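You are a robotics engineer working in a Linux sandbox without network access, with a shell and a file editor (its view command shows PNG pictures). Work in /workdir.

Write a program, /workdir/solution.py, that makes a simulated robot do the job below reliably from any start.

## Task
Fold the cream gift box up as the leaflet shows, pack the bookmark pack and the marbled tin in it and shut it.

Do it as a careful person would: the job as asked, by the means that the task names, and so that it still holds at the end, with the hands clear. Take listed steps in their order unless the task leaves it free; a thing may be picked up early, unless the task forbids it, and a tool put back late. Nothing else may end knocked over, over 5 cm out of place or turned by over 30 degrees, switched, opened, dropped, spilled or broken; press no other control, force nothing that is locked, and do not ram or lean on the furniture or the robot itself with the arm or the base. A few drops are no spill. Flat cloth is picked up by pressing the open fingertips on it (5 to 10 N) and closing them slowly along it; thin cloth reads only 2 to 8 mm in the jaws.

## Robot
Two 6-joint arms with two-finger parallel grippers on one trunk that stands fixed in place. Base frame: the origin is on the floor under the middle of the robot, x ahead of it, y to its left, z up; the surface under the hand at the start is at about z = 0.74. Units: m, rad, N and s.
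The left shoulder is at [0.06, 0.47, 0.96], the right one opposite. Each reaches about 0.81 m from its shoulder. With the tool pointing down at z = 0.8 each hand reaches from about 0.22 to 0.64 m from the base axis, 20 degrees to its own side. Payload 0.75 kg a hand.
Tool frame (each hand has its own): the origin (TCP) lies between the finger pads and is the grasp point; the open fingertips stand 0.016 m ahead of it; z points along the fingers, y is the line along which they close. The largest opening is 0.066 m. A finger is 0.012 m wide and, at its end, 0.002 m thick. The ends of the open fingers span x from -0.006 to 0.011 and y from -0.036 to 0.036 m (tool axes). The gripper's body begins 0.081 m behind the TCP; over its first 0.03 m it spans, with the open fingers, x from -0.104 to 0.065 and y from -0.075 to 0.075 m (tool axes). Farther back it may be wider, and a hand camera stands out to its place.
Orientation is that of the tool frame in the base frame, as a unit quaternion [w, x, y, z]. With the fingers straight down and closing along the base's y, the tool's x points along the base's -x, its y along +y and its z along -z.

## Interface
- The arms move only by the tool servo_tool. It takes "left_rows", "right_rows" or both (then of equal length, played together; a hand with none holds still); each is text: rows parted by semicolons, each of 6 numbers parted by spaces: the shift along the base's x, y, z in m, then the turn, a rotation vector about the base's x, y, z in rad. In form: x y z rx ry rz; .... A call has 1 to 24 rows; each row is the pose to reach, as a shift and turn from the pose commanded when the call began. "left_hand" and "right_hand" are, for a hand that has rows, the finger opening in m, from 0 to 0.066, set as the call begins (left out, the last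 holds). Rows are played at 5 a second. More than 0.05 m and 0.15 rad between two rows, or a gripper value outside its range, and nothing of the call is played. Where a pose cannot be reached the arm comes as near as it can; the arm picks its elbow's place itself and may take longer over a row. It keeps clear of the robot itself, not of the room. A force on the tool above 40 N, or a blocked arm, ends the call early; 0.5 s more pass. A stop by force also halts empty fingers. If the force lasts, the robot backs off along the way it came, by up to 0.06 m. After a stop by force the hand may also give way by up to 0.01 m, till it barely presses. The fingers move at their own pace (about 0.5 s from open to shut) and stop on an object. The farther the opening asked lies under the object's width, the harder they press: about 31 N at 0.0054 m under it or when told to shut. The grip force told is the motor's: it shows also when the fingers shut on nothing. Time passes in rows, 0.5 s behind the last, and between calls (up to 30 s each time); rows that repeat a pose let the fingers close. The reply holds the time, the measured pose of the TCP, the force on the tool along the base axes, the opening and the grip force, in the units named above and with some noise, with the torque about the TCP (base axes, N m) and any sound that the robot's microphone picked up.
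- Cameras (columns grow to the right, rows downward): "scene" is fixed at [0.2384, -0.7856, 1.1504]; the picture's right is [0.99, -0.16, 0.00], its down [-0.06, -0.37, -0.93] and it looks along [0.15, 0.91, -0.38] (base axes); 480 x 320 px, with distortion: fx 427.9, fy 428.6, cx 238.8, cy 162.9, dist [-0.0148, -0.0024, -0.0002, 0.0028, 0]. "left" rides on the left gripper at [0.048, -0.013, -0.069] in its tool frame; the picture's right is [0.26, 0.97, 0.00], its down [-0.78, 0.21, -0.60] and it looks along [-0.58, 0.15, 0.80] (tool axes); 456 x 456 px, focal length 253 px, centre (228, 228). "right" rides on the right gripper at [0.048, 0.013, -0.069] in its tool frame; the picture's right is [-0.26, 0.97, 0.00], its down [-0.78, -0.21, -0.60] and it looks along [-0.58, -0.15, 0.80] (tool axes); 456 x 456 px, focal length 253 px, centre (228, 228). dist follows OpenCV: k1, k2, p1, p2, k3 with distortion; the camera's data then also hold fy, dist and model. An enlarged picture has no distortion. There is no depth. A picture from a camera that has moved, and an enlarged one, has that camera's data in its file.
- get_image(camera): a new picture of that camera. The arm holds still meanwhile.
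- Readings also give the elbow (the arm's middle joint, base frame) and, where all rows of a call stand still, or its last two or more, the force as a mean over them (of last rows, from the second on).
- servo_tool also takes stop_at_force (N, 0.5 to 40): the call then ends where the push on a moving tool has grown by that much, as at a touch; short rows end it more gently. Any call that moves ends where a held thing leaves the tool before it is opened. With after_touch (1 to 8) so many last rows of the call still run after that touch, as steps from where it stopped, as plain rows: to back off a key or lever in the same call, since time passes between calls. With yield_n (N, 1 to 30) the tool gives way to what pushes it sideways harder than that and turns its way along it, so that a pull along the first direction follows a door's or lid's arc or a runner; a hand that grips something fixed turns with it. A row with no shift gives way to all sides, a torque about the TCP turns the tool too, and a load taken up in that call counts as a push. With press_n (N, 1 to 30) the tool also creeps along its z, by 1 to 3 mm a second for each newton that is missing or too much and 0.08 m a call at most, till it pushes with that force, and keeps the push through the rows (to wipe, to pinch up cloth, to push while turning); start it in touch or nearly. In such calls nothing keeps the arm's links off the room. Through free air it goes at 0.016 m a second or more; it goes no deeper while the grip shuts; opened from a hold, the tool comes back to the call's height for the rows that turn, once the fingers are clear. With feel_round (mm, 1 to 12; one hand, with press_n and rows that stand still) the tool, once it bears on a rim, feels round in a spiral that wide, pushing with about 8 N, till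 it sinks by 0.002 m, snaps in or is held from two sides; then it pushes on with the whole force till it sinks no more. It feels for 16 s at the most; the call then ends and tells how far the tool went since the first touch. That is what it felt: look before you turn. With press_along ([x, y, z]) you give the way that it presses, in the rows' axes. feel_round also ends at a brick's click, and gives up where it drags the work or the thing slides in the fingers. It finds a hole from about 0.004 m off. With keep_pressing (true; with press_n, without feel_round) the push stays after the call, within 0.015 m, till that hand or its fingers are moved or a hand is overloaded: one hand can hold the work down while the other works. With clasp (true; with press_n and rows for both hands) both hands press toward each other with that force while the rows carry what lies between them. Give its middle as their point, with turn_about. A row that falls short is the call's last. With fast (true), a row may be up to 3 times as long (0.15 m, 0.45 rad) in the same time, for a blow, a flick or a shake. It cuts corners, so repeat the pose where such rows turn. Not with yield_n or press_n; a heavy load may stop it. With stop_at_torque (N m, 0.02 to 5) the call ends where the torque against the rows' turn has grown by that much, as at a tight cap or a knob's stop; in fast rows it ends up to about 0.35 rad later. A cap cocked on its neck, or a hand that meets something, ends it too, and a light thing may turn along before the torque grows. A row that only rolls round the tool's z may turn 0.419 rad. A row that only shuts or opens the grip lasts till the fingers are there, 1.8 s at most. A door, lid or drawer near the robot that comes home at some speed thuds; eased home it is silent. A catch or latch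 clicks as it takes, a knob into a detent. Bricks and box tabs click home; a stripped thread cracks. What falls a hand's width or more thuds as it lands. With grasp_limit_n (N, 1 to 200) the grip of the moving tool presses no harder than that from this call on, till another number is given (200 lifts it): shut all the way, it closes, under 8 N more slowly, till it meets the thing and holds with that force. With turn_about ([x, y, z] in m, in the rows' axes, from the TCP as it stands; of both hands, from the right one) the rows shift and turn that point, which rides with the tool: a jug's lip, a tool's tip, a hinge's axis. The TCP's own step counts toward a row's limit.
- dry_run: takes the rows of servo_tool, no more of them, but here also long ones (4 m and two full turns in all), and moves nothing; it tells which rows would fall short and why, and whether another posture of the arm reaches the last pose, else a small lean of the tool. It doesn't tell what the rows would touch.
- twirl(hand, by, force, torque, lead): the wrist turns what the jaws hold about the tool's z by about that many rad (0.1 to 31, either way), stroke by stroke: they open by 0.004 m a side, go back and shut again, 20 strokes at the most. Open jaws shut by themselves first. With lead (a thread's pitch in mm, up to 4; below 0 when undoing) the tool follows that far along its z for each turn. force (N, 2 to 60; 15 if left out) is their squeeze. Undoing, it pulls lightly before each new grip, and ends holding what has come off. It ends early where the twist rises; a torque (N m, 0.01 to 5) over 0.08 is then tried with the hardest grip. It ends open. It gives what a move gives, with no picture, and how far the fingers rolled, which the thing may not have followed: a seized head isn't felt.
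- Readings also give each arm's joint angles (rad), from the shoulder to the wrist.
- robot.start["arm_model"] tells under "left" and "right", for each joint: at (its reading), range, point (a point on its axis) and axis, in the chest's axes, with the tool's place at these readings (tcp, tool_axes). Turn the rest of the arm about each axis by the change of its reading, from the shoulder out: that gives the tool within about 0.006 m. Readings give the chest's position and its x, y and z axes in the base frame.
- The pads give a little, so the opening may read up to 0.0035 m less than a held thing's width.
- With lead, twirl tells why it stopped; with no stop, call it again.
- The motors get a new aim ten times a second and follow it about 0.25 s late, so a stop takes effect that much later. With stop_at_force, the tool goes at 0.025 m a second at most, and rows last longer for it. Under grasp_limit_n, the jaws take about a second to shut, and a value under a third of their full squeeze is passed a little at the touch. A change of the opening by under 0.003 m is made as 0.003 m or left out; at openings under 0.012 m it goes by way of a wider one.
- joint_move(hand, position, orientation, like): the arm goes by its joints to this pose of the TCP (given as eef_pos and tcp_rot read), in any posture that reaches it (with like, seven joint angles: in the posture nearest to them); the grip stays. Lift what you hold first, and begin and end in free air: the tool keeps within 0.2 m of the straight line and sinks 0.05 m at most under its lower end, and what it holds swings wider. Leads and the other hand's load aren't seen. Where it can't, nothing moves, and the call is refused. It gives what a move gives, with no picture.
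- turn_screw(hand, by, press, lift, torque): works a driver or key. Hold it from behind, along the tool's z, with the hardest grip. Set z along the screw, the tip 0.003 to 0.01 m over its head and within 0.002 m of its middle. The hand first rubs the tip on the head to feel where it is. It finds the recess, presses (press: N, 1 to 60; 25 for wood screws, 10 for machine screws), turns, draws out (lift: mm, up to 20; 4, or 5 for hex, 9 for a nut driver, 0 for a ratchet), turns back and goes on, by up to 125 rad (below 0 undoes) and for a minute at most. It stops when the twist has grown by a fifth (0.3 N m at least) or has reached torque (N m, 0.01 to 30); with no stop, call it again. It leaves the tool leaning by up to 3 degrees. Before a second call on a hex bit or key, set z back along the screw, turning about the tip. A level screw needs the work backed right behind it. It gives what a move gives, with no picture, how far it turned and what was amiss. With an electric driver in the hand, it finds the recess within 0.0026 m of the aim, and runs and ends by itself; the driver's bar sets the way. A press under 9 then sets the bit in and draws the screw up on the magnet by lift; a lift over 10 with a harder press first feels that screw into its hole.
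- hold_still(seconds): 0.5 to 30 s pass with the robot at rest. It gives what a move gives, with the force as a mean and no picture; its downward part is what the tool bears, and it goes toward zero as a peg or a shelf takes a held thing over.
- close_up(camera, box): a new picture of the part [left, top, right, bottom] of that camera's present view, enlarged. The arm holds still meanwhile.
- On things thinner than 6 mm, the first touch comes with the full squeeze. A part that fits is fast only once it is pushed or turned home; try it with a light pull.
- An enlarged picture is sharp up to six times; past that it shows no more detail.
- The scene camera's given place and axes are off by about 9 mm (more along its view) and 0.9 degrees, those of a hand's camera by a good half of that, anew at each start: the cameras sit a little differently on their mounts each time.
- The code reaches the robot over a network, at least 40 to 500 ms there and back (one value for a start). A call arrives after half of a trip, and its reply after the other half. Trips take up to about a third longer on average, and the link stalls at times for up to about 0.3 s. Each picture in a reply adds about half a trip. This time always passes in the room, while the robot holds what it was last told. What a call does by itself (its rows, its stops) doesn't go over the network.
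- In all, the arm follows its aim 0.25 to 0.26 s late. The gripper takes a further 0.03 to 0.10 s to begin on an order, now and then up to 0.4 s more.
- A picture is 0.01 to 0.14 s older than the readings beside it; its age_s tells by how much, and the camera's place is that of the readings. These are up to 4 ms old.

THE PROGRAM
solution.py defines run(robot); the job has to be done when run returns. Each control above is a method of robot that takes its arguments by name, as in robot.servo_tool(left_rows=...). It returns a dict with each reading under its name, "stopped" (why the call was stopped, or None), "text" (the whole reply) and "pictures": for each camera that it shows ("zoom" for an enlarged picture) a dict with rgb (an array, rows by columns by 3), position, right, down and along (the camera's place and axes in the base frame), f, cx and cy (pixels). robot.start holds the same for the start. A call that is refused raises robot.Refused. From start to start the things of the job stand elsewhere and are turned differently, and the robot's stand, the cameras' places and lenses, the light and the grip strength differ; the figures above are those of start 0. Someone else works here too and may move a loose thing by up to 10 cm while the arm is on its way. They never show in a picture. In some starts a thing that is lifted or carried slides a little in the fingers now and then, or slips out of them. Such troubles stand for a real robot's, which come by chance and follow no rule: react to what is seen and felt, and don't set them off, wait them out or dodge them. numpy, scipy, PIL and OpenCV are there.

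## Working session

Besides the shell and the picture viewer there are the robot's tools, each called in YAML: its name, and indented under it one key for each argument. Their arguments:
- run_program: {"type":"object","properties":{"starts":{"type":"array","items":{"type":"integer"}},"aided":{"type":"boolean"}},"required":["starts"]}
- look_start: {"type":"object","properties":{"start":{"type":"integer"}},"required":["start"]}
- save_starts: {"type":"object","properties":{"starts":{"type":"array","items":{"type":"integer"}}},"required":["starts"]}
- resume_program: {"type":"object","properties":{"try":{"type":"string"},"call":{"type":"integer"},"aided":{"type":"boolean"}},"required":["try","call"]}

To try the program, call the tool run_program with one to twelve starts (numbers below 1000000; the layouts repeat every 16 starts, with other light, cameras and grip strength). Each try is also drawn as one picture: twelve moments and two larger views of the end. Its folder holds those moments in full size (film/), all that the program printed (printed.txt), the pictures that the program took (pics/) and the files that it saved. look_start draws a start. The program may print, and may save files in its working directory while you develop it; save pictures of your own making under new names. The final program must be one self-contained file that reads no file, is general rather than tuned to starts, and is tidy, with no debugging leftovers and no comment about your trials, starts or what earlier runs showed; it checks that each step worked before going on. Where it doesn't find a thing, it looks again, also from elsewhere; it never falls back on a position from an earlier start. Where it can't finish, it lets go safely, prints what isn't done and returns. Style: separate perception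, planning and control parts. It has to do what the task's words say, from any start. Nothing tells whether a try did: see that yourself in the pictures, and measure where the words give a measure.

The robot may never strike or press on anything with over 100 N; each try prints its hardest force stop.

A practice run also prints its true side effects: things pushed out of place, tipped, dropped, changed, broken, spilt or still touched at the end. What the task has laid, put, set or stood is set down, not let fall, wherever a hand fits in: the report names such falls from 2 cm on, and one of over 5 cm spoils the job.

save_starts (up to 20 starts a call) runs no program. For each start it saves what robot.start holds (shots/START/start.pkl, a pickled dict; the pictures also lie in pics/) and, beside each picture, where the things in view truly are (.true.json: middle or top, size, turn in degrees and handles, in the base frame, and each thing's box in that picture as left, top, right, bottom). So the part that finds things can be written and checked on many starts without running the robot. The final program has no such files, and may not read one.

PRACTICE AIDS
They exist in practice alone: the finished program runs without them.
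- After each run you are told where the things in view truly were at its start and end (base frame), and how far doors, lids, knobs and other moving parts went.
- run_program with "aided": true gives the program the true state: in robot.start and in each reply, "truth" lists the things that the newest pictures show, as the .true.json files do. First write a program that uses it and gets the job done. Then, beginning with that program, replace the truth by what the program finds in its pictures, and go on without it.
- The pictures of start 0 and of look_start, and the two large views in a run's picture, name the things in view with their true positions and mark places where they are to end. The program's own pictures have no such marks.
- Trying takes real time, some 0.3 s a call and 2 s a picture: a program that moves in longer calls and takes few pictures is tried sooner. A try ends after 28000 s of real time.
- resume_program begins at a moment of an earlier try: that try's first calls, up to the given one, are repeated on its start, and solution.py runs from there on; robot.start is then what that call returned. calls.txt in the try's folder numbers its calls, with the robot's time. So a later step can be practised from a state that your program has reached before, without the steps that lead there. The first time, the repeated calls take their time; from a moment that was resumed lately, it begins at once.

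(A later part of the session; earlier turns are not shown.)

```bash
cd /workdir && tools/build.sh && wc solution.py && cp -r src src_072 && cat src/a_geometry.py src/b_shapes.py
```

```text
  2236  13227 112900 solution.py
"""Folds the gift box, packs the bookmark pack and the tin in it, and shuts it.

Lengths are in mm and forces in N. Joint angles are in rad, all other angles in degrees.
A spot is (x, y, yaw) on the table. In the box's own frame x runs along the front wall,
y from the front wall to the lid and z up from the table.

The parts: geometry, shapes of the things, perception, planning, control, skills, the job.
"""
import copy
import functools
import itertools
import re
from collections import namedtuple

import cv2
import numpy as np
from scipy import ndimage
from scipy.optimize import least_squares
from scipy.spatial.transform import Rotation


class Trouble(Exception):
    """A step did not go as planned."""


# ======================================================================================
# Geometry
# ======================================================================================

DEG = np.pi / 180
UP = np.array([0., 0., 1.])
TABLE = 740.
HANDS = ('left', 'right')
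SHOULDER = {'left': np.array([60., 470., 960.]), 'right': np.array([60., -470., 960.])}
UPPER_ARM = np.array([59.55, 0., 300.])
FOREARM = 300.
WRIST_TO_TCP = 199.8
TIP = np.array([2.5, 0., 16.])  # between the fingertips, in the tool frame
WIDE = 66.

# Balls (x, y, z, radius) that fill the hand, in the tool frame.
HAND_BALLS = np.array([(2, 25, 0, 16), (2, -25, 0, 16), (0, 30, -45, 30), (0, -30, -45, 30),
                       (0, 62, -100, 27), (0, -62, -100, 27), (-80, 0, -105, 26),
                       (45, 0, -90, 24), (0, 0, -140, 45), (0, 0, -200, 45)], float)


def sind(angle):
    return np.sin(angle * DEG)


def cosd(angle):
    return np.cos(angle * DEG)


def heading(angle):
    return np.array([cosd(angle), sind(angle)])


def wrapped(angle):
    return (angle + 180) % 360 - 180


def unit(vector):
    return vector / np.maximum(np.linalg.norm(vector, axis=-1, keepdims=True), 1e-9)


def rotation(vector):
    return Rotation.from_rotvec(vector).as_matrix()


def rotvec(matrix):
    return Rotation.from_matrix(matrix).as_rotvec()


def about(axis, radians):
    """Rotation matrices about coordinate axis 0, 1 or 2."""
    i, j = (axis + 1) % 3, (axis + 2) % 3
    matrix = np.zeros(np.shape(radians) + (3, 3))
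    matrix[..., axis, axis] = 1
    matrix[..., i, i] = matrix[..., j, j] = np.cos(radians)
    matrix[..., j, i] = np.sin(radians)
    matrix[..., i, j] = -np.sin(radians)
    return matrix


def frame_of(spot):
    """Axes and origin of one spot or of many."""
    spot = np.asarray(spot, float)
    return about(2, spot[..., 2] * DEG), spot * [1, 1, 0] + TABLE * UP


def to_world(spot, points):
    axes, origin = frame_of(spot)
    return np.atleast_2d(points) @ np.swapaxes(axes, -1, -2) + origin[..., None, :]


def to_local(spot, points):
    axes, origin = frame_of(spot)
    return (points - origin) @ axes


def grid(*axes):
    return np.stack(np.meshgrid(*axes, indexing='ij'), -1).reshape(-1, len(axes)).astype(float)


def arm_frames(hand, joints):
    """The TCP, the tool's axes, and each joint's axis and a point on it."""
    turns = list(itertools.accumulate(map(about, (2, 1, 1, 2, 1, 2), joints), np.matmul))
    shoulder = SHOULDER[hand]
    elbow = shoulder + turns[1] @ UPPER_ARM
    wrist = elbow + FOREARM * turns[2][:, 2]
    axes = np.array([turn[:, k] for turn, k in zip(turns, (2, 1, 1, 2, 1, 2))])
    pivots = np.array([shoulder, shoulder, elbow, wrist, wrist, wrist])
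    return wrist + WRIST_TO_TCP * turns[5][:, 2], turns[5], axes, pivots


def tool_pose(hand, joints):
    return arm_frames(hand, joints)[:2]


def joints_for(hand, tcp, turn):
    """Joint angles, elbow up, for one tool pose or for many."""
    x, y, z = np.moveaxis(tcp - WRIST_TO_TCP * turn[..., 2] - SHOULDER[hand], -1, 0)
    upper, crank = np.linalg.norm(UPPER_ARM), np.arctan2(UPPER_ARM[0], UPPER_ARM[2])
    bend = np.arccos(np.clip((x * x + y * y + z * z - upper ** 2 - FOREARM ** 2)
                             / (2 * upper * FOREARM), -1, 1))
    waist = np.arctan2(y, x)
    shoulder = (np.arctan2(np.hypot(x, y), z) - crank
                - np.arctan2(FOREARM * np.sin(bend), upper + FOREARM * np.cos(bend)))
    elbow = bend + crank
    rest = np.swapaxes(about(2, waist) @ about(1, shoulder + elbow), -1, -2) @ turn
    return np.stack([waist, shoulder, elbow, np.arctan2(rest[..., 1, 2], rest[..., 0, 2]),
                     np.arccos(np.clip(rest[..., 2, 2], -1, 1)),
                     np.arctan2(rest[..., 2, 1], -rest[..., 2, 0])], -1)


def hand_turn(closing, lean=(0, 0)):
    """Fingers down and closing along a level direction, the wrist leaning over by `lean`."""
    across = np.array([closing[0], closing[1], 0.])
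    upright = np.stack([np.cross(across, -UP), across, -UP], 1)
    return rotation(np.cross(UP, [lean[0], lean[1], 0.]) * DEG) @ upright


class Aim(namedtuple('Aim', 'tip turn force torque')):
    """A goal for a hand: the point between the fingertips, the tool's axes, and the force
    and the torque about the TCP (N m) that the hand is to exert there."""

    @property
    def tcp(self):
        return self.tip - self.turn @ TIP

    def shifted(self, shift):
        return self._replace(tip=self.tip + shift)

    def raised(self, height):
        return aim(self.tip + height * UP, self.turn)

    def at(self, spot):
        axes, origin = frame_of(spot)
        return Aim(axes @ self.tip + origin, axes @ self.turn, axes @ self.force, axes @ self.torque)

    def toward(self, other, part):
        turn = rotation(rotvec(other.turn @ self.turn.T) * part) @ self.turn
        mix = lambda a, b: a + (b - a) * part
        return Aim(mix(self.tip, other.tip), turn, mix(self.force, other.force),
                   mix(self.torque, other.torque))


def aim(point, turn, finger=0., push=(0, 0, 0)):
    """Puts on `point` the fingertip that lies `finger` off the middle, along the closing axis."""
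    push = np.asarray(push, float)
    lever = turn @ (TIP + [0, finger, 0]) / 1000
    return Aim(np.asarray(point, float) - finger * turn[:, 1], turn, push, np.cross(lever, push))


def aim_of_tool(tcp, turn):
    return aim(tcp + turn @ TIP, turn)


# ======================================================================================
# Shapes of the things
# ======================================================================================

CARD = 2.8  # thickness
HALF_WIDTH, HALF_DEPTH, WALL = 91.5, 66.6, 47.1
RIM, INNER, LID, FLAP = 6.7, 44., 122.9, 39.2
EAR_CREASE, WING_CREASE = 63.2, 87.
BLANK_MIDDLE = np.array([0., 55., 0.])
INSIDE = np.array([(-76., -53.), (76., 60.)])  # what the wings and the flap leave free

# Usual colours of the surfaces. Card turns from SHADED to LIT as it faces up.
COLOURS = {'table': (84, 100, 95), 'card': (205, 192, 178), 'shaded': (160, 140, 115),
           'cut': (115, 95, 70), 'print': (105, 120, 185), 'red': (190, 75, 75),
           'band': (195, 165, 130), 'green': (90, 150, 80)}


def colour_code(rgb):
    """Brightness and two hues, such that light and colour cast only add a constant."""
    red, green, blue = np.moveaxis(np.log(np.asarray(rgb, np.float32) + 12), -1, 0)
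    return np.stack([red, 3 * (red - green), 1.5 * (blue - green)], -1)


class Slab:
    """A convex outline with a thickness: one rigid piece of a thing."""

    def __init__(self, part, outline, low=0., high=CARD, looks=('card', 'card', 'cut'), creases=()):
        corners = np.array(outline, float)
        self.part = part
        sides = np.roll(corners, -1, 0) - corners
        normals = unit(sides[:, ::-1] * [1, -1])
        normals *= np.sign(np.sum(normals * (corners - corners.mean(0)), 1))[:, None]
        self.normals = np.vstack([UP, -UP, np.c_[normals, np.zeros(len(corners))]])
        self.levels = np.r_[high, -low, np.sum(normals * corners, 1)]
        faces = list(looks[:2]) + ['card' if k in creases else looks[2] for k in range(len(corners))]
        self.codes = colour_code([COLOURS[face] for face in faces])
        self.is_card = np.array([face == 'card' for face in faces])
        self.corners = np.c_[corners, np.full(len(corners), high)]
        points, tangents = [], []
        for corner, side in zip(corners, sides):
            count = int(round(np.linalg.norm(side) / 7))
            for k, z in itertools.product(range(count), (low, high) if high - low > 1 else (high,)):
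                points.append([*(corner + side * (k + .5) / count), z])
                tangents.append([*unit(side), 0])
        self.points, self.tangents = np.array(points), np.array(tangents)

    def first_hit(self, eye, rays):
        """For rays in the slab's own frame: how far off it is met (or inf), and on which face."""
        slope = rays @ self.normals.T + 1e-9
        reach = (self.levels - self.normals @ eye) / slope
        entries = np.where(slope < 0, reach, -np.inf)
        entry, leaving = entries.max(1), np.where(slope >= 0, reach, np.inf).min(1)
        return np.where((entry > 0) & (entry < leaving), entry, np.inf), entries.argmax(1)


def mirrored(*right_half):
    return list(right_half) + [(-x, y) for x, y in reversed(right_half)]


def band(half_width, near, far):
    return mirrored((half_width, near), (half_width, far))


Crease = namedtuple('Crease', 'parent point outward')


def box_pieces():
    """The blank's creases and slabs, as it lies flat."""
    creases = {'front': Crease('base', (0, -HALF_DEPTH), (0, -1)),
               'rim': Crease('front', (0, -113.7), (0, -1)),
               'inner': Crease('rim', (0, -120.4), (0, -1)),
               'back': Crease('base', (0, HALF_DEPTH), (0, 1)),
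               'lid': Crease('back', (0, 113.6), (0, 1)),
               'flap': Crease('lid', (0, 236.5), (0, 1))}
    slabs = [Slab('base', band(HALF_WIDTH, -HALF_DEPTH, HALF_DEPTH), creases=range(4)),
             Slab('front', band(HALF_WIDTH, -65.5, -114.5), creases=(1, 3)),
             Slab('rim', band(88, -112.6, -121.5), creases=(1, 3)),
             Slab('inner', mirrored((88, -119.6), (85, -164.3)), creases=(3,)),
             Slab('back', band(HALF_WIDTH, 65.5, 113.6), creases=(1, 3)),
             Slab('lid', band(88, 112.5, 237), looks=('card', 'print', 'card')),
             Slab('flap', mirrored((82, 235.5), (70.5, 275.7)), creases=(3,))]
    for side, sign in (('near', -1), ('far', 1)):
        flip = lambda *corners: [(sign * x, y) for x, y in corners]
        wall, wing = side + ' side', side + ' wing'
        front_ear, back_ear = side + ' front ear', side + ' back ear'
        creases.update({wall: Crease('base', (sign * HALF_WIDTH, 0), (sign, 0)),
                        front_ear: Crease(wall, (0, -EAR_CREASE), (0, -1)),
                        back_ear: Crease(wall, (0, EAR_CREASE), (0, 1)),
                        wing: Crease('lid', (sign * WING_CREASE, 185), (sign, 0))})
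        slabs += [
            Slab(wall, flip((90.4, -63.2), (138.7, -63.2), (138.7, 63.2), (90.4, 63.2)), creases=(0, 2, 3)),
            Slab(front_ear, flip((94, -62), (136.4, -62), (136.4, -103), (125.5, -122.2), (94, -122.2)),
                 creases=(0,)),
            Slab(back_ear, flip((94, 62), (136.4, 62), (136.4, 98), (126, 116.7), (94, 116.7)), creases=(0,)),
            Slab(wing, flip((87, 231), (87, 120.5), (94, 120.5), (110, 133), (126, 165), (126, 217)),
                 creases=(0,)),
            Slab('inner', flip((32, -163), (67, -163), (65, -167.4), (34, -167.4))),
            Slab('base', flip((32, -61.7), (68.5, -61.7), (68.5, -57), (32, -57)), CARD, CARD + .1,
                 ('table',) * 3)]
    return creases, slabs


class Thing:
    """Slabs joined by creases. `values` holds the spot and then each crease's angle;
    `doubts` holds how far each of them may be off. It lies `level` above the table."""

    turn_limit = 180  # beyond which a turn looks like a smaller one
    least_quality = .55  # of a fit to a picture

    def __init__(self, name, slabs, creases=()):
        self.name, self.slabs, self.creases, self.level = name, slabs, dict(creases), 0.
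        self.index = {crease: 3 + k for k, crease in enumerate(self.creases)}
        self.is_red = any(slab.codes[0, 1] > 1.3 for slab in slabs)
        self.values = np.zeros(3 + len(self.creases))
        self.doubts = np.r_[100., 100., 100., np.full(len(self.creases), .1)]

    @property
    def spot(self):
        return self.values[:3].copy()

    def __getitem__(self, crease):
        return self.values[self.index[crease]]

    def expect(self, crease, angle, doubt):
        self.values[self.index[crease]], self.doubts[self.index[crease]] = angle, doubt

    def expect_between(self, crease, least, most):
        self.expect(crease, (least + most) / 2, (most - least) / 4)

    def unsettle(self, creases, doubt):
        for crease in creases:
            self.expect(crease, self[crease], max(doubt, self.doubts[self.index[crease]]))

    def supposing(self, angles, moved):
        """A copy whose creases stand at about the given angles, and that may have been moved."""
        other = copy.copy(self)
        other.values, other.doubts = self.values.copy(), self.doubts.copy()
        other.doubts[:3] += 100 * moved
        for crease, angle in angles.items():
            other.expect(crease, angle, 5)
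        return other

    def is_sure_of(self, crease):
        return self.doubts[self.index[crease]] < 4

    def doubtful_parts(self):
        """The parts that hang on a crease whose angle is hardly known."""
        parts = []
        for name, crease in self.creases.items():
            if crease.parent in parts or self.doubts[self.index[name]] > 6:
                parts.append(name)
        return parts

    def frames(self, values=None):
        """Axes and origin of each slab."""
        values = self.values if values is None else values
        axes, origin = frame_of(values[:3])
        parts = {'base': (axes, origin + self.level * UP)}
        for (name, crease), angle in zip(self.creases.items(), values[3:]):
            axes, origin = parts[crease.parent]
            x, y = crease.outward
            turn = about(0, y * angle * DEG) if y else about(1, -x * angle * DEG)
            pivot = np.array([*crease.point, CARD / 2])
            parts[name] = axes @ turn, origin + axes @ (pivot - turn @ pivot)
        return [parts[slab.part] for slab in self.slabs]

    def corners(self):
        """The slabs' corners in the thing's own frame."""
        frames = self.frames(np.r_[0, 0, 0, self.values[3:]])
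        return np.vstack([slab.corners @ axes.T + origin - TABLE * UP
                          for slab, (axes, origin) in zip(self.slabs, frames)])

    def edge_points(self, values=None):
        return np.vstack([slab.points @ axes.T + origin for slab, (axes, origin) in zip(self.slabs, self.frames(values))])

    def distances(self, points):
        """At least how far the points are from the thing."""
        return np.min([np.max((points - origin) @ axes @ slab.normals.T - slab.levels, -1)
                       for slab, (axes, origin) in zip(self.slabs, self.frames())], 0)

    @property
    def radius(self):
        return np.linalg.norm(self.corners(), axis=1).max()


class Item(Thing):
    """A rigid thing to pack. Its width lies along its x."""

    def __init__(self, name, width, length, height, slabs):
        super().__init__(name, slabs)
        self.width, self.length, self.height = width, length, height
        self.is_round = width == length
        self.turn_limit, self.least_quality = (0, .45) if self.is_round else (90, .55)


def make_box():
    creases, slabs = box_pieces()
    return Thing('box', slabs, creases)


def make_pack():
    return Item('bookmark pack', 42, 100, 18,
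                [Slab('base', band(21, -50, 50), 0, 18, ('red', 'shaded', 'shaded')),
                 Slab('base', band(21, -15, 15), 18, 18.1, ('band',) * 3)])


def make_tin():
    green_top = [23 * heading(angle) for angle in range(0, 360, 10)]
    return Item('tin', 51, 51, 20, [Slab('base', green_top, 19.9, 20, ('green',) * 3)])
```

run_program:
  starts: [61,62,64,65,66,69]

```text
start 61: the program ran to its end; ended at 513 s after 263 calls; force stops 1, the hardest at 40 N; side effects: keepsake lid is still touched; keepsake right dust is still touched; picture: runs/072_start61/film.png
truly, at the start (base frame, m): cream gift box middle [0.53, 0.281, 0.741], turned -38.0 degrees; bookmark pack middle [0.529, -0.024, 0.749], turned 117.0 degrees; cream gift box inside top [0.531, 0.282, 0.743], turned -38.0 degrees; marbled tin middle [0.366, 0.04, 0.75], turned -156.0 degrees; cream gift box left front ear middle [0.382, 0.279, 0.741], turned to -0.0 degrees (shut 90.0, open 0.0); cream gift box left side middle [0.439, 0.352, 0.741], turned to 0.0 degrees (shut 90.0, open 0.0); cream gift box front wall middle [0.474, 0.21, 0.741], turned to -0.0 degrees (shut 90.0, open 0.0); cream gift box wall top middle [0.457, 0.188, 0.741], turned to -0.0 degrees (shut 90.0, open 0.0); cream gift box left back ear middle [0.494, 0.422, 0.741], turned to 0.0 degrees (shut 90.0, open 0.0); cream gift box inner wall middle [0.441, 0.168, 0.741], turned to 0.0 degrees (shut 90.0, open 0.0); cream gift box back wall middle [0.585, 0.352, 0.741], turned to -0.0 degrees (shut 90.0, open 0.0); cream gift box right front ear middle [0.563, 0.137, 0.741], turned to -0.0 degrees (shut 90.0, open 0.0); cream gift box left lid wing middle [0.557, 0.485, 0.741],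 turned to 0.0 degrees (shut 90.0, open 0.0); cream gift box right side middle [0.62, 0.21, 0.741], turned to 0.0 degrees (shut 90.0, open 0.0); cream gift box lid middle [0.638, 0.419, 0.741], turned to -0.0 degrees (shut 90.0, open 0.0); cream gift box right back ear middle [0.675, 0.28, 0.741], turned to 0.0 degrees (shut 90.0, open 0.0)
truly, at the end (base frame, m): cream gift box middle [0.367, 0.317, 0.796], turned 106.0 degrees; bookmark pack middle [0.405, -0.288, 0.749], turned 91.0 degrees; cream gift box inside top [0.366, 0.316, 0.798], turned 106.0 degrees; marbled tin middle [0.513, -0.35, 0.75], turned -154.0 degrees; cream gift box left back ear middle [0.322, 0.196, 0.844], turned to -0.6 degrees (shut 90.0, open 0.0); cream gift box back wall middle [0.285, 0.292, 0.824], turned to -9.2 degrees (shut 90.0, open 0.0); cream gift box left side middle [0.403, 0.221, 0.813], turned to 66.1 degrees (shut 90.0, open 0.0); cream gift box lid middle [0.204, 0.268, 0.833], turned to -6.8 degrees (shut 90.0, open 0.0); cream gift box left lid wing middle [0.231, 0.167, 0.83], turned to 1.0 degrees (shut 90.0, open 0.0); cream gift box right lid wing middle [0.172, 0.367, 0.836], turned to -3.4 degrees (shut 90.0, open 0.0); cream gift box left front ear middle [0.486, 0.246, 0.78], turned to -0.5 degrees (shut 90.0, open 0.0); cream gift box front wall middle [0.448, 0.342, 0.765], turned to 2.0 degrees (shut 90.0, open 0.0); cream gift box lid flap middle [0.127, 0.245, 0.839], turned to 0.0 degrees (shut 90.0, open 0.0); cream gift box wall top middle [0.473, 0.349, 0.757], turned to 2.0 degrees (shut 90.0, open 0.0); cream gift box inner wall middle [0.497, 0.356, 0.75], turned to 1.7 degrees (shut 90.0, open 0.0)
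truly, parts that move: cream gift box left front ear turns from 90 (shut) to 0 (open) degrees: -0 at the start, -0.7 to 0.3 on the way, -0.5 at the end; cream gift box left side turns from 90 (shut) to 0 (open) degrees: 0 at the start, -0.1 to 134.8 on the way, 66.1 at the end; cream gift box front wall turns from 90 (shut) to 0 (open) degrees: -0 at the start, -0.2 to 2.1 on the way, 2 at the end; cream gift box wall top turns from 90 (shut) to 0 (open) degrees: -0 at the start, -0.1 to 2.3 on the way, 2 at the end; cream gift box left back ear turns from 90 (shut) to 0 (open) degrees: 0 at the start, -0.8 to 0.3 on the way, -0.6 at the end; cream gift box inner wall turns from 90 (shut) to 0 (open) degrees: 0 at the start, 0 to 2 on the way, 1.7 at the end; cream gift box back wall turns from 90 (shut) to 0 (open) degrees: -0 at the start, -13 to 1.7 on the way, -9.2 at the end; cream gift box right front ear turns from 90 (shut) to 0 (open) degrees: -0 at the start, -0 to 0.3 on the way, 0 at the end
Trouble: stopped in row 2 (left hand): the force on the tool passed its limit at 40 N (the readings are from after the stop); the commanded pose is now the measured one
Trouble: the box cannot be made out
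Trouble: the box cannot be made out
Trouble: the box cannot be made out
Trouble: the box cannot be made out
Trouble: the box cannot be made out
Not done: fold the sides up, crease the inner wall, turn the back ears in, turn the front ears in, lock the front wall, fold the wings and the flap up, raise the back wall, pack the bookmark pack, pack the tin, shut the box

start 62: the program ran to its end; ended at 798 s after 524 calls; force stops 0; side effects: none; picture: runs/072_start62/film.png
truly, at the start (base frame, m): cream gift box middle [0.401, 0.061, 0.741], turned 3.0 degrees; bookmark pack middle [0.429, -0.28, 0.749], turned 19.0 degrees; cream gift box inside top [0.401, 0.063, 0.743], turned 3.0 degrees; marbled tin middle [0.334, -0.26, 0.75], turned -5.0 degrees; cream gift box back wall middle [0.396, 0.151, 0.741], turned to -0.0 degrees (shut 90.0, open 0.0); cream gift box left side middle [0.286, 0.054, 0.741], turned to 0.0 degrees (shut 90.0, open 0.0); cream gift box left back ear middle [0.281, 0.144, 0.741], turned to 0.0 degrees (shut 90.0, open 0.0); cream gift box right side middle [0.516, 0.068, 0.741], turned to 0.0 degrees (shut 90.0, open 0.0); cream gift box right back ear middle [0.511, 0.157, 0.741], turned to 0.0 degrees (shut 90.0, open 0.0); cream gift box lid middle [0.391, 0.236, 0.741], turned to -0.0 degrees (shut 90.0, open 0.0); cream gift box front wall middle [0.406, -0.029, 0.741], turned to -0.0 degrees (shut 90.0, open 0.0); cream gift box wall top middle [0.408, -0.056, 0.741], turned to -0.0 degrees (shut 90.0, open 0.0); cream gift box left lid wing middle [0.287, 0.233, 0.741], turned to 0.0 degrees (shut 90.0, open 0.0); cream gift box right lid wing middle [0.495, 0.245, 0.741], turned to 0.0 degrees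 (shut 90.0, open 0.0); cream gift box left front ear middle [0.292, -0.038, 0.741], turned to -0.0 degrees (shut 90.0, open 0.0); cream gift box right front ear middle [0.521, -0.025, 0.741], turned to -0.0 degrees (shut 90.0, open 0.0)
truly, at the end (base frame, m): cream gift box middle [0.376, -0.018, 0.741], turned 5.0 degrees; bookmark pack middle [0.343, -0.022, 0.752], turned 6.0 degrees; cream gift box inside top [0.376, -0.017, 0.743], turned 5.0 degrees; cream gift box wall top middle [0.382, -0.082, 0.789], turned to 81.8 degrees (shut 90.0, open 0.0); cream gift box front wall middle [0.382, -0.085, 0.765], turned to 89.4 degrees (shut 90.0, open 0.0); cream gift box inner wall middle [0.382, -0.078, 0.766], turned to 97.3 degrees (shut 90.0, open 0.0); cream gift box lid flap middle [0.381, -0.073, 0.764], turned to 84.8 degrees (shut 90.0, open 0.0); cream gift box back wall middle [0.37, 0.049, 0.765], turned to 87.5 degrees (shut 90.0, open 0.0); cream gift box right front ear middle [0.444, -0.076, 0.765], turned to 89.6 degrees (shut 90.0, open 0.0); cream gift box left back ear middle [0.305, 0.038, 0.765], turned to 89.8 degrees (shut 90.0, open 0.0); cream gift box right back ear middle [0.435, 0.051, 0.765], turned to 89.7 degrees (shut 90.0, open 0.0); cream gift box left side middle [0.285, -0.027, 0.765], turned to 89.6 degrees (shut 90.0, open 0.0); cream gift box lid middle [0.375, -0.012, 0.786], turned to 94.9 degrees (shut 90.0, open 0.0); cream gift box left lid wing middle [0.289, -0.022, 0.768], turned to 90.3 degrees (shut 90.0, open 0.0); cream gift box right lid wing middle [0.46, -0.006, 0.768], turned to 97.3 degrees (shut 90.0, open 0.0); cream gift box right side middle [0.467, -0.01, 0.765], turned to 89.6 degrees (shut 90.0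, open 0.0)
truly, parts that move: cream gift box back wall turns from 90 (shut) to 0 (open) degrees: -0 at the start, -8.1 to 90.5 on the way, 87.5 at the end; cream gift box left side turns from 90 (shut) to 0 (open) degrees: 0 at the start, 0 to 139.8 on the way, 89.6 at the end; cream gift box left back ear turns from 90 (shut) to 0 (open) degrees: 0 at the start, -11 to 162.3 on the way, 89.8 at the end; cream gift box right side turns from 90 (shut) to 0 (open) degrees: 0 at the start, 0 to 142.5 on the way, 89.6 at the end; cream gift box right back ear turns from 90 (shut) to 0 (open) degrees: 0 at the start, -17.6 to 155.5 on the way, 89.7 at the end; cream gift box lid turns from 90 (shut) to 0 (open) degrees: -0 at the start, -0.1 to 94.9 on the way, 94.9 at the end; cream gift box front wall turns from 90 (shut) to 0 (open) degrees: -0 at the start, -0.5 to 92.7 on the way, 89.4 at the end; cream gift box wall top turns from 90 (shut) to 0 (open) degrees: -0 at the start, -0 to 98.4 on the way, 81.8 at the end
Trouble: the bookmark pack is not in the hand
The box is folded, packed and shut.

start 64: the program ran to its end; ended at 846 s after 532 calls; force stops 0; side effects: none; picture: runs/072_start64/film.png
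truly, at the start (base frame, m): cream gift box middle [0.37, 0.105, 0.741], turned -176.0 degrees; bookmark pack middle [0.539, -0.246, 0.749], turned 161.0 degrees; cream gift box inside top [0.37, 0.104, 0.743], turned -176.0 degrees; marbled tin middle [0.386, -0.243, 0.75], turned 3.0 degrees; cream gift box right side middle [0.255, 0.097, 0.741], turned to 0.0 degrees (shut 90.0, open 0.0); cream gift box right back ear middle [0.262, 0.008, 0.741], turned to 0.0 degrees (shut 90.0, open 0.0); cream gift box lid flap middle [0.388, -0.15, 0.741], turned to 0.0 degrees (shut 90.0, open 0.0); cream gift box back wall middle [0.377, 0.015, 0.741], turned to -0.0 degrees (shut 90.0, open 0.0); cream gift box right front ear middle [0.249, 0.189, 0.741], turned to -0.0 degrees (shut 90.0, open 0.0); cream gift box front wall middle [0.364, 0.195, 0.741], turned to -0.0 degrees (shut 90.0, open 0.0); cream gift box right lid wing middle [0.279, -0.08, 0.741], turned to 0.0 degrees (shut 90.0, open 0.0); cream gift box wall top middle [0.362, 0.222, 0.741], turned to -0.0 degrees (shut 90.0, open 0.0); cream gift box lid middle [0.383, -0.07, 0.741], turned to -0.0 degrees (shut 90.0, open 0.0); cream gift box inner wall middle [0.36, 0.248, 0.741], turned to 0.0 degrees (shut 90.0, open 0.0); cream gift box left side middle [0.485, 0.113, 0.741], turned to 0.0 degrees (shut 90.0, open 0.0); cream gift box left back ear middle [0.491, 0.024, 0.741], turned to 0.0 degrees (shut 90.0, open 0.0)
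truly, at the end (base frame, m): cream gift box middle [0.379, -0.015, 0.741], turned -3.0 degrees; bookmark pack middle [0.348, -0.014, 0.752], turned 177.0 degrees; cream gift box inside top [0.38, -0.013, 0.743], turned -3.0 degrees; cream gift box wall top middle [0.376, -0.078, 0.789], turned to 83.7 degrees (shut 90.0, open 0.0); cream gift box front wall middle [0.376, -0.082, 0.765], turned to 89.4 degrees (shut 90.0, open 0.0); cream gift box inner wall middle [0.376, -0.074, 0.766], turned to 95.4 degrees (shut 90.0, open 0.0); cream gift box lid flap middle [0.376, -0.07, 0.764], turned to 84.6 degrees (shut 90.0, open 0.0); cream gift box left back ear middle [0.318, 0.052, 0.765], turned to 89.8 degrees (shut 90.0, open 0.0); cream gift box back wall middle [0.383, 0.053, 0.765], turned to 87.5 degrees (shut 90.0, open 0.0); cream gift box right back ear middle [0.448, 0.045, 0.765], turned to 89.8 degrees (shut 90.0, open 0.0); cream gift box lid middle [0.38, -0.008, 0.786], turned to 95.0 degrees (shut 90.0, open 0.0); cream gift box left side middle [0.288, -0.01, 0.765], turned to 89.6 degrees (shut 90.0, open 0.0); cream gift box left lid wing middle [0.293, -0.005, 0.768], turned to 90.6 degrees (shut 90.0, open 0.0); cream gift box right side middle [0.471, -0.02, 0.765], turned to 89.6 degrees (shut 90.0, open 0.0); cream gift box right lid wing middle [0.466, -0.015, 0.768], turned to 92.2 degrees (shut 90.0, open 0.0); leaflet middle [0.742, 0.142, 0.873], turned -80.0 degrees
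truly, parts that move: cream gift box right side turns from 90 (shut) to 0 (open) degrees: 0 at the start, -0.1 to 143.5 on the way, 89.6 at the end; cream gift box right back ear turns from 90 (shut) to 0 (open) degrees: 0 at the start, -20.2 to 157.6 on the way, 89.8 at the end; cream gift box lid flap turns from 90 (shut) to 0 (open) degrees: 0 at the start, 0 to 104.4 on the way, 84.6 at the end; cream gift box back wall turns from 90 (shut) to 0 (open) degrees: -0 at the start, -7 to 90.6 on the way, 87.5 at the end; cream gift box right front ear turns from 90 (shut) to 0 (open) degrees: -0 at the start, -20.2 to 149.3 on the way, 89.6 at the end; cream gift box front wall turns from 90 (shut) to 0 (open) degrees: -0 at the start, -2.7 to 91.9 on the way, 89.4 at the end; cream gift box right lid wing turns from 90 (shut) to 0 (open) degrees: 0 at the start, 0 to 161 on the way, 92.2 at the end; cream gift box wall top turns from 90 (shut) to 0 (open) degrees: -0 at the start, -0.2 to 98.5 on the way, 83.7 at the end
The box is folded, packed and shut.

start 65: the program ran to its end; ended at 811 s after 491 calls; force stops 0; side effects: none; picture: runs/072_start65/film.png
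truly, at the start (base frame, m): cream gift box middle [0.377, 0.007, 0.741], turned -35.0 degrees; bookmark pack middle [0.484, -0.275, 0.749], turned 56.0 degrees; cream gift box inside top [0.378, 0.009, 0.743], turned -35.0 degrees; marbled tin middle [0.303, -0.23, 0.75], turned -14.0 degrees; cream gift box left side middle [0.283, 0.074, 0.741], turned to 0.0 degrees (shut 90.0, open 0.0); cream gift box right front ear middle [0.418, -0.135, 0.741], turned to -0.0 degrees (shut 90.0, open 0.0); cream gift box left front ear middle [0.23, -0.002, 0.741], turned to -0.0 degrees (shut 90.0, open 0.0); cream gift box left back ear middle [0.335, 0.147, 0.741], turned to 0.0 degrees (shut 90.0, open 0.0); cream gift box front wall middle [0.325, -0.067, 0.741], turned to -0.0 degrees (shut 90.0, open 0.0); cream gift box wall top middle [0.309, -0.089, 0.741], turned to -0.0 degrees (shut 90.0, open 0.0); cream gift box back wall middle [0.429, 0.081, 0.741], turned to -0.0 degrees (shut 90.0, open 0.0); cream gift box inner wall middle [0.294, -0.11, 0.741], turned to 0.0 degrees (shut 90.0, open 0.0); cream gift box left lid wing middle [0.395, 0.213, 0.741], turned to 0.0 degrees (shut 90.0, open 0.0); cream gift box right side middle [0.471, -0.059, 0.741], turned to 0.0 degrees (shut 90.0, open 0.0); cream gift box lid middle [0.478, 0.15, 0.741], turned to -0.0 degrees (shut 90.0, open 0.0); cream gift box right back ear middle [0.523, 0.014, 0.741], turned to 0.0 degrees (shut 90.0, open 0.0)
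truly, at the end (base frame, m): cream gift box middle [0.386, -0.008, 0.741], turned -4.0 degrees; bookmark pack middle [0.352, -0.003, 0.752], turned 176.0 degrees; cream gift box inside top [0.386, -0.006, 0.743], turned -4.0 degrees; marbled tin middle [0.417, -0.009, 0.753], turned 11.0 degrees; cream gift box wall top middle [0.381, -0.071, 0.789], turned to 81.7 degrees (shut 90.0, open 0.0); cream gift box front wall middle [0.381, -0.075, 0.765], turned to 89.5 degrees (shut 90.0, open 0.0); cream gift box left front ear middle [0.319, -0.066, 0.765], turned to 89.6 degrees (shut 90.0, open 0.0); cream gift box inner wall middle [0.382, -0.068, 0.766], turned to 97.6 degrees (shut 90.0, open 0.0); cream gift box left back ear middle [0.326, 0.06, 0.765], turned to 89.8 degrees (shut 90.0, open 0.0); cream gift box lid flap middle [0.382, -0.063, 0.764], turned to 84.5 degrees (shut 90.0, open 0.0); cream gift box back wall middle [0.392, 0.059, 0.765], turned to 87.5 degrees (shut 90.0, open 0.0); cream gift box right back ear middle [0.456, 0.05, 0.765], turned to 89.8 degrees (shut 90.0, open 0.0); cream gift box lid middle [0.387, -0.001, 0.786], turned to 94.8 degrees (shut 90.0, open 0.0); cream gift box left lid wing middle [0.3, 0.004, 0.768], turned to 89.5 degrees (shut 90.0, open 0.0); cream gift box left side middle [0.295, -0.001, 0.765], turned to 89.6 degrees (shut 90.0, open 0.0); cream gift box right side middle [0.478, -0.015, 0.765], turned to 89.6 degrees (shut 90.0, open 0.0)
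truly, parts that move: cream gift box left side turns from 90 (shut) to 0 (open) degrees: 0 at the start, 0 to 141.4 on the way, 89.6 at the end; cream gift box right front ear turns from 90 (shut) to 0 (open) degrees: -0 at the start, -24.2 to 146.9 on the way, 89.6 at the end; cream gift box left front ear turns from 90 (shut) to 0 (open) degrees: -0 at the start, -15.8 to 152.7 on the way, 89.6 at the end; cream gift box left back ear turns from 90 (shut) to 0 (open) degrees: 0 at the start, -15.7 to 162.8 on the way, 89.8 at the end; cream gift box front wall turns from 90 (shut) to 0 (open) degrees: -0 at the start, -0.2 to 91.1 on the way, 89.5 at the end; cream gift box wall top turns from 90 (shut) to 0 (open) degrees: -0 at the start, -0.1 to 98 on the way, 81.7 at the end; cream gift box back wall turns from 90 (shut) to 0 (open) degrees: -0 at the start, -6.7 to 90.6 on the way, 87.5 at the end; cream gift box inner wall turns from 90 (shut) to 0 (open) degrees: 0 at the start, -0.9 to 109.2 on the way, 97.6 at the end
The box is folded, packed and shut.

start 66: the program ran to its end; ended at 610 s after 358 calls; force stops 0; side effects: none; picture: runs/072_start66/film.png
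truly, at the start (base frame, m): cream gift box middle [0.523, 0.286, 0.741], turned -48.0 degrees; bookmark pack middle [0.488, 0.033, 0.749], turned 137.0 degrees; cream gift box inside top [0.524, 0.287, 0.743], turned -48.0 degrees; marbled tin middle [0.349, 0.045, 0.75], turned -93.0 degrees; cream gift box left front ear middle [0.377, 0.309, 0.741], turned to -0.0 degrees (shut 90.0, open 0.0); cream gift box left side middle [0.445, 0.371, 0.741], turned to 0.0 degrees (shut 90.0, open 0.0); cream gift box front wall middle [0.456, 0.225, 0.741], turned to -0.0 degrees (shut 90.0, open 0.0); cream gift box wall top middle [0.436, 0.207, 0.741], turned to -0.0 degrees (shut 90.0, open 0.0); cream gift box inner wall middle [0.416, 0.189, 0.741], turned to 0.0 degrees (shut 90.0, open 0.0); cream gift box left back ear middle [0.512, 0.431, 0.741], turned to 0.0 degrees (shut 90.0, open 0.0); cream gift box right front ear middle [0.531, 0.138, 0.741], turned to -0.0 degrees (shut 90.0, open 0.0); cream gift box back wall middle [0.589, 0.346, 0.741], turned to -0.0 degrees (shut 90.0, open 0.0); cream gift box left lid wing middle [0.585, 0.483, 0.741], turned to 0.0 degrees (shut 90.0, open 0.0); cream gift box right side middle [0.6, 0.2, 0.741], turned to 0.0 degrees (shut 90.0, open 0.0); cream gift box lid middle [0.653, 0.403, 0.741], turned to -0.0 degrees (shut 90.0, open 0.0); cream gift box right back ear middle [0.666, 0.261, 0.741], turned to 0.0 degrees (shut 90.0, open 0.0)
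truly, at the end (base frame, m): bookmark pack middle [0.408, -0.292, 0.749], turned 90.0 degrees; marbled tin middle [0.368, -0.171, 0.75], turned -100.0 degrees
truly, parts that move: cream gift box left front ear turns from 90 (shut) to 0 (open) degrees: -0 at the start, -23.6 to 0.3 on the way, -7.9 at the end; cream gift box left side turns from 90 (shut) to 0 (open) degrees: 0 at the start, -0.2 to 144.6 on the way, 82.1 at the end; cream gift box front wall turns from 90 (shut) to 0 (open) degrees: -0 at the start, -1.9 to 0.6 on the way, -1.9 at the end; cream gift box wall top turns from 90 (shut) to 0 (open) degrees: -0 at the start, -0.5 to -0 on the way, -0.5 at the end; cream gift box inner wall turns from 90 (shut) to 0 (open) degrees: 0 at the start, -0.1 to 0.2 on the way, -0.1 at the end; cream gift box left back ear turns from 90 (shut) to 0 (open) degrees: 0 at the start, -23.5 to 0.4 on the way, -6.9 at the end; cream gift box right front ear turns from 90 (shut) to 0 (open) degrees: -0 at the start, -0 to 0.6 on the way, 0.3 at the end; cream gift box back wall turns from 90 (shut) to 0 (open) degrees: -0 at the start, -2.1 to 0.2 on the way, -2.1 at the end
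Trouble: the tin cannot be made out
Trouble: the box has moved
Trouble: the box cannot be made out
Trouble: the box cannot be made out
Trouble: the box cannot be made out
Trouble: the box cannot be made out
Trouble: the box cannot be made out
Not done: crease the inner wall, turn the back ears in, turn the front ears in, lock the front wall, fold the wings and the flap up, raise the back wall, pack the bookmark pack, pack the tin, shut the box

start 69: the program ran to its end; ended at 940 s after 564 calls; force stops 0; side effects: none; picture: runs/072_start69/film.png
truly, at the start (base frame, m): cream gift box middle [0.522, 0.221, 0.741], turned -16.0 degrees; bookmark pack middle [0.48, -0.01, 0.749], turned -91.0 degrees; cream gift box inside top [0.523, 0.223, 0.743], turned -16.0 degrees; marbled tin middle [0.35, 0.049, 0.75], turned -18.0 degrees; cream gift box left back ear middle [0.436, 0.339, 0.741], turned to 0.0 degrees (shut 90.0, open 0.0); cream gift box left side middle [0.411, 0.252, 0.741], turned to 0.0 degrees (shut 90.0, open 0.0); cream gift box left lid wing middle [0.469, 0.421, 0.741], turned to 0.0 degrees (shut 90.0, open 0.0); cream gift box back wall middle [0.547, 0.308, 0.741], turned to -0.0 degrees (shut 90.0, open 0.0); cream gift box left front ear middle [0.387, 0.163, 0.741], turned to -0.0 degrees (shut 90.0, open 0.0); cream gift box lid middle [0.569, 0.39, 0.741], turned to -0.0 degrees (shut 90.0, open 0.0); cream gift box front wall middle [0.498, 0.134, 0.741], turned to -0.0 degrees (shut 90.0, open 0.0); cream gift box inner wall middle [0.484, 0.083, 0.741], turned to -0.0 degrees (shut 90.0, open 0.0); cream gift box wall top middle [0.491, 0.109, 0.741], turned to -0.0 degrees (shut 90.0, open 0.0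); cream gift box lid flap middle [0.591, 0.468, 0.741], turned to 0.0 degrees (shut 90.0, open 0.0); cream gift box right back ear middle [0.657, 0.277, 0.741], turned to 0.0 degrees (shut 90.0, open 0.0); cream gift box right side middle [0.633, 0.191, 0.741], turned to 0.0 degrees (shut 90.0, open 0.0)
truly, at the end (base frame, m): cream gift box middle [0.374, 0.006, 0.741], turned -5.0 degrees; bookmark pack middle [0.34, 0.011, 0.752], turned -5.0 degrees; cream gift box inside top [0.374, 0.008, 0.743], turned -5.0 degrees; cream gift box left back ear middle [0.315, 0.075, 0.765], turned to 89.6 degrees (shut 90.0, open 0.0); cream gift box wall top middle [0.368, -0.057, 0.789], turned to 83.2 degrees (shut 90.0, open 0.0); cream gift box back wall middle [0.38, 0.073, 0.765], turned to 87.4 degrees (shut 90.0, open 0.0); cream gift box front wall middle [0.367, -0.061, 0.765], turned to 89.4 degrees (shut 90.0, open 0.0); cream gift box inner wall middle [0.368, -0.054, 0.766], turned to 95.8 degrees (shut 90.0, open 0.0); cream gift box left front ear middle [0.305, -0.051, 0.765], turned to 89.6 degrees (shut 90.0, open 0.0); cream gift box lid flap middle [0.369, -0.049, 0.769], turned to 86.9 degrees (shut 90.0, open 0.0); cream gift box right front ear middle [0.43, -0.063, 0.765], turned to 89.6 degrees (shut 90.0, open 0.0); cream gift box right back ear middle [0.445, 0.063, 0.765], turned to 89.6 degrees (shut 90.0, open 0.0); cream gift box lid middle [0.374, 0.013, 0.788], turned to 92.7 degrees (shut 90.0, open 0.0); cream gift box left lid wing middle [0.288, 0.018, 0.771], turned to 90.6 degrees (shut 90.0, open 0.0); cream gift box left side middle [0.282, 0.014, 0.765], turned to 89.2 degrees (shut 90.0, open 0.0); cream gift box right lid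 wing middle [0.458, 0.002, 0.771], turned to 98.5 degrees (shut 90.0, open 0.0)
truly, parts that move: cream gift box left back ear turns from 90 (shut) to 0 (open) degrees: 0 at the start, -26.6 to 162.3 on the way, 89.6 at the end; cream gift box left side turns from 90 (shut) to 0 (open) degrees: 0 at the start, 0 to 145.7 on the way, 89.2 at the end; cream gift box left lid wing turns from 90 (shut) to 0 (open) degrees: 0 at the start, 0 to 158.7 on the way, 90.6 at the end; cream gift box back wall turns from 90 (shut) to 0 (open) degrees: -0 at the start, -11.4 to 90.5 on the way, 87.4 at the end; cream gift box left front ear turns from 90 (shut) to 0 (open) degrees: -0 at the start, -26.6 to 152 on the way, 89.6 at the end; cream gift box lid turns from 90 (shut) to 0 (open) degrees: -0 at the start, -0.2 to 92.7 on the way, 92.7 at the end; cream gift box front wall turns from 90 (shut) to 0 (open) degrees: -0 at the start, -0.1 to 91 on the way, 89.4 at the end; cream gift box inner wall turns from 90 (shut) to 0 (open) degrees: -0 at the start, -1.2 to 109.3 on the way, 95.8 at the end
The box is folded, packed and shut.
```

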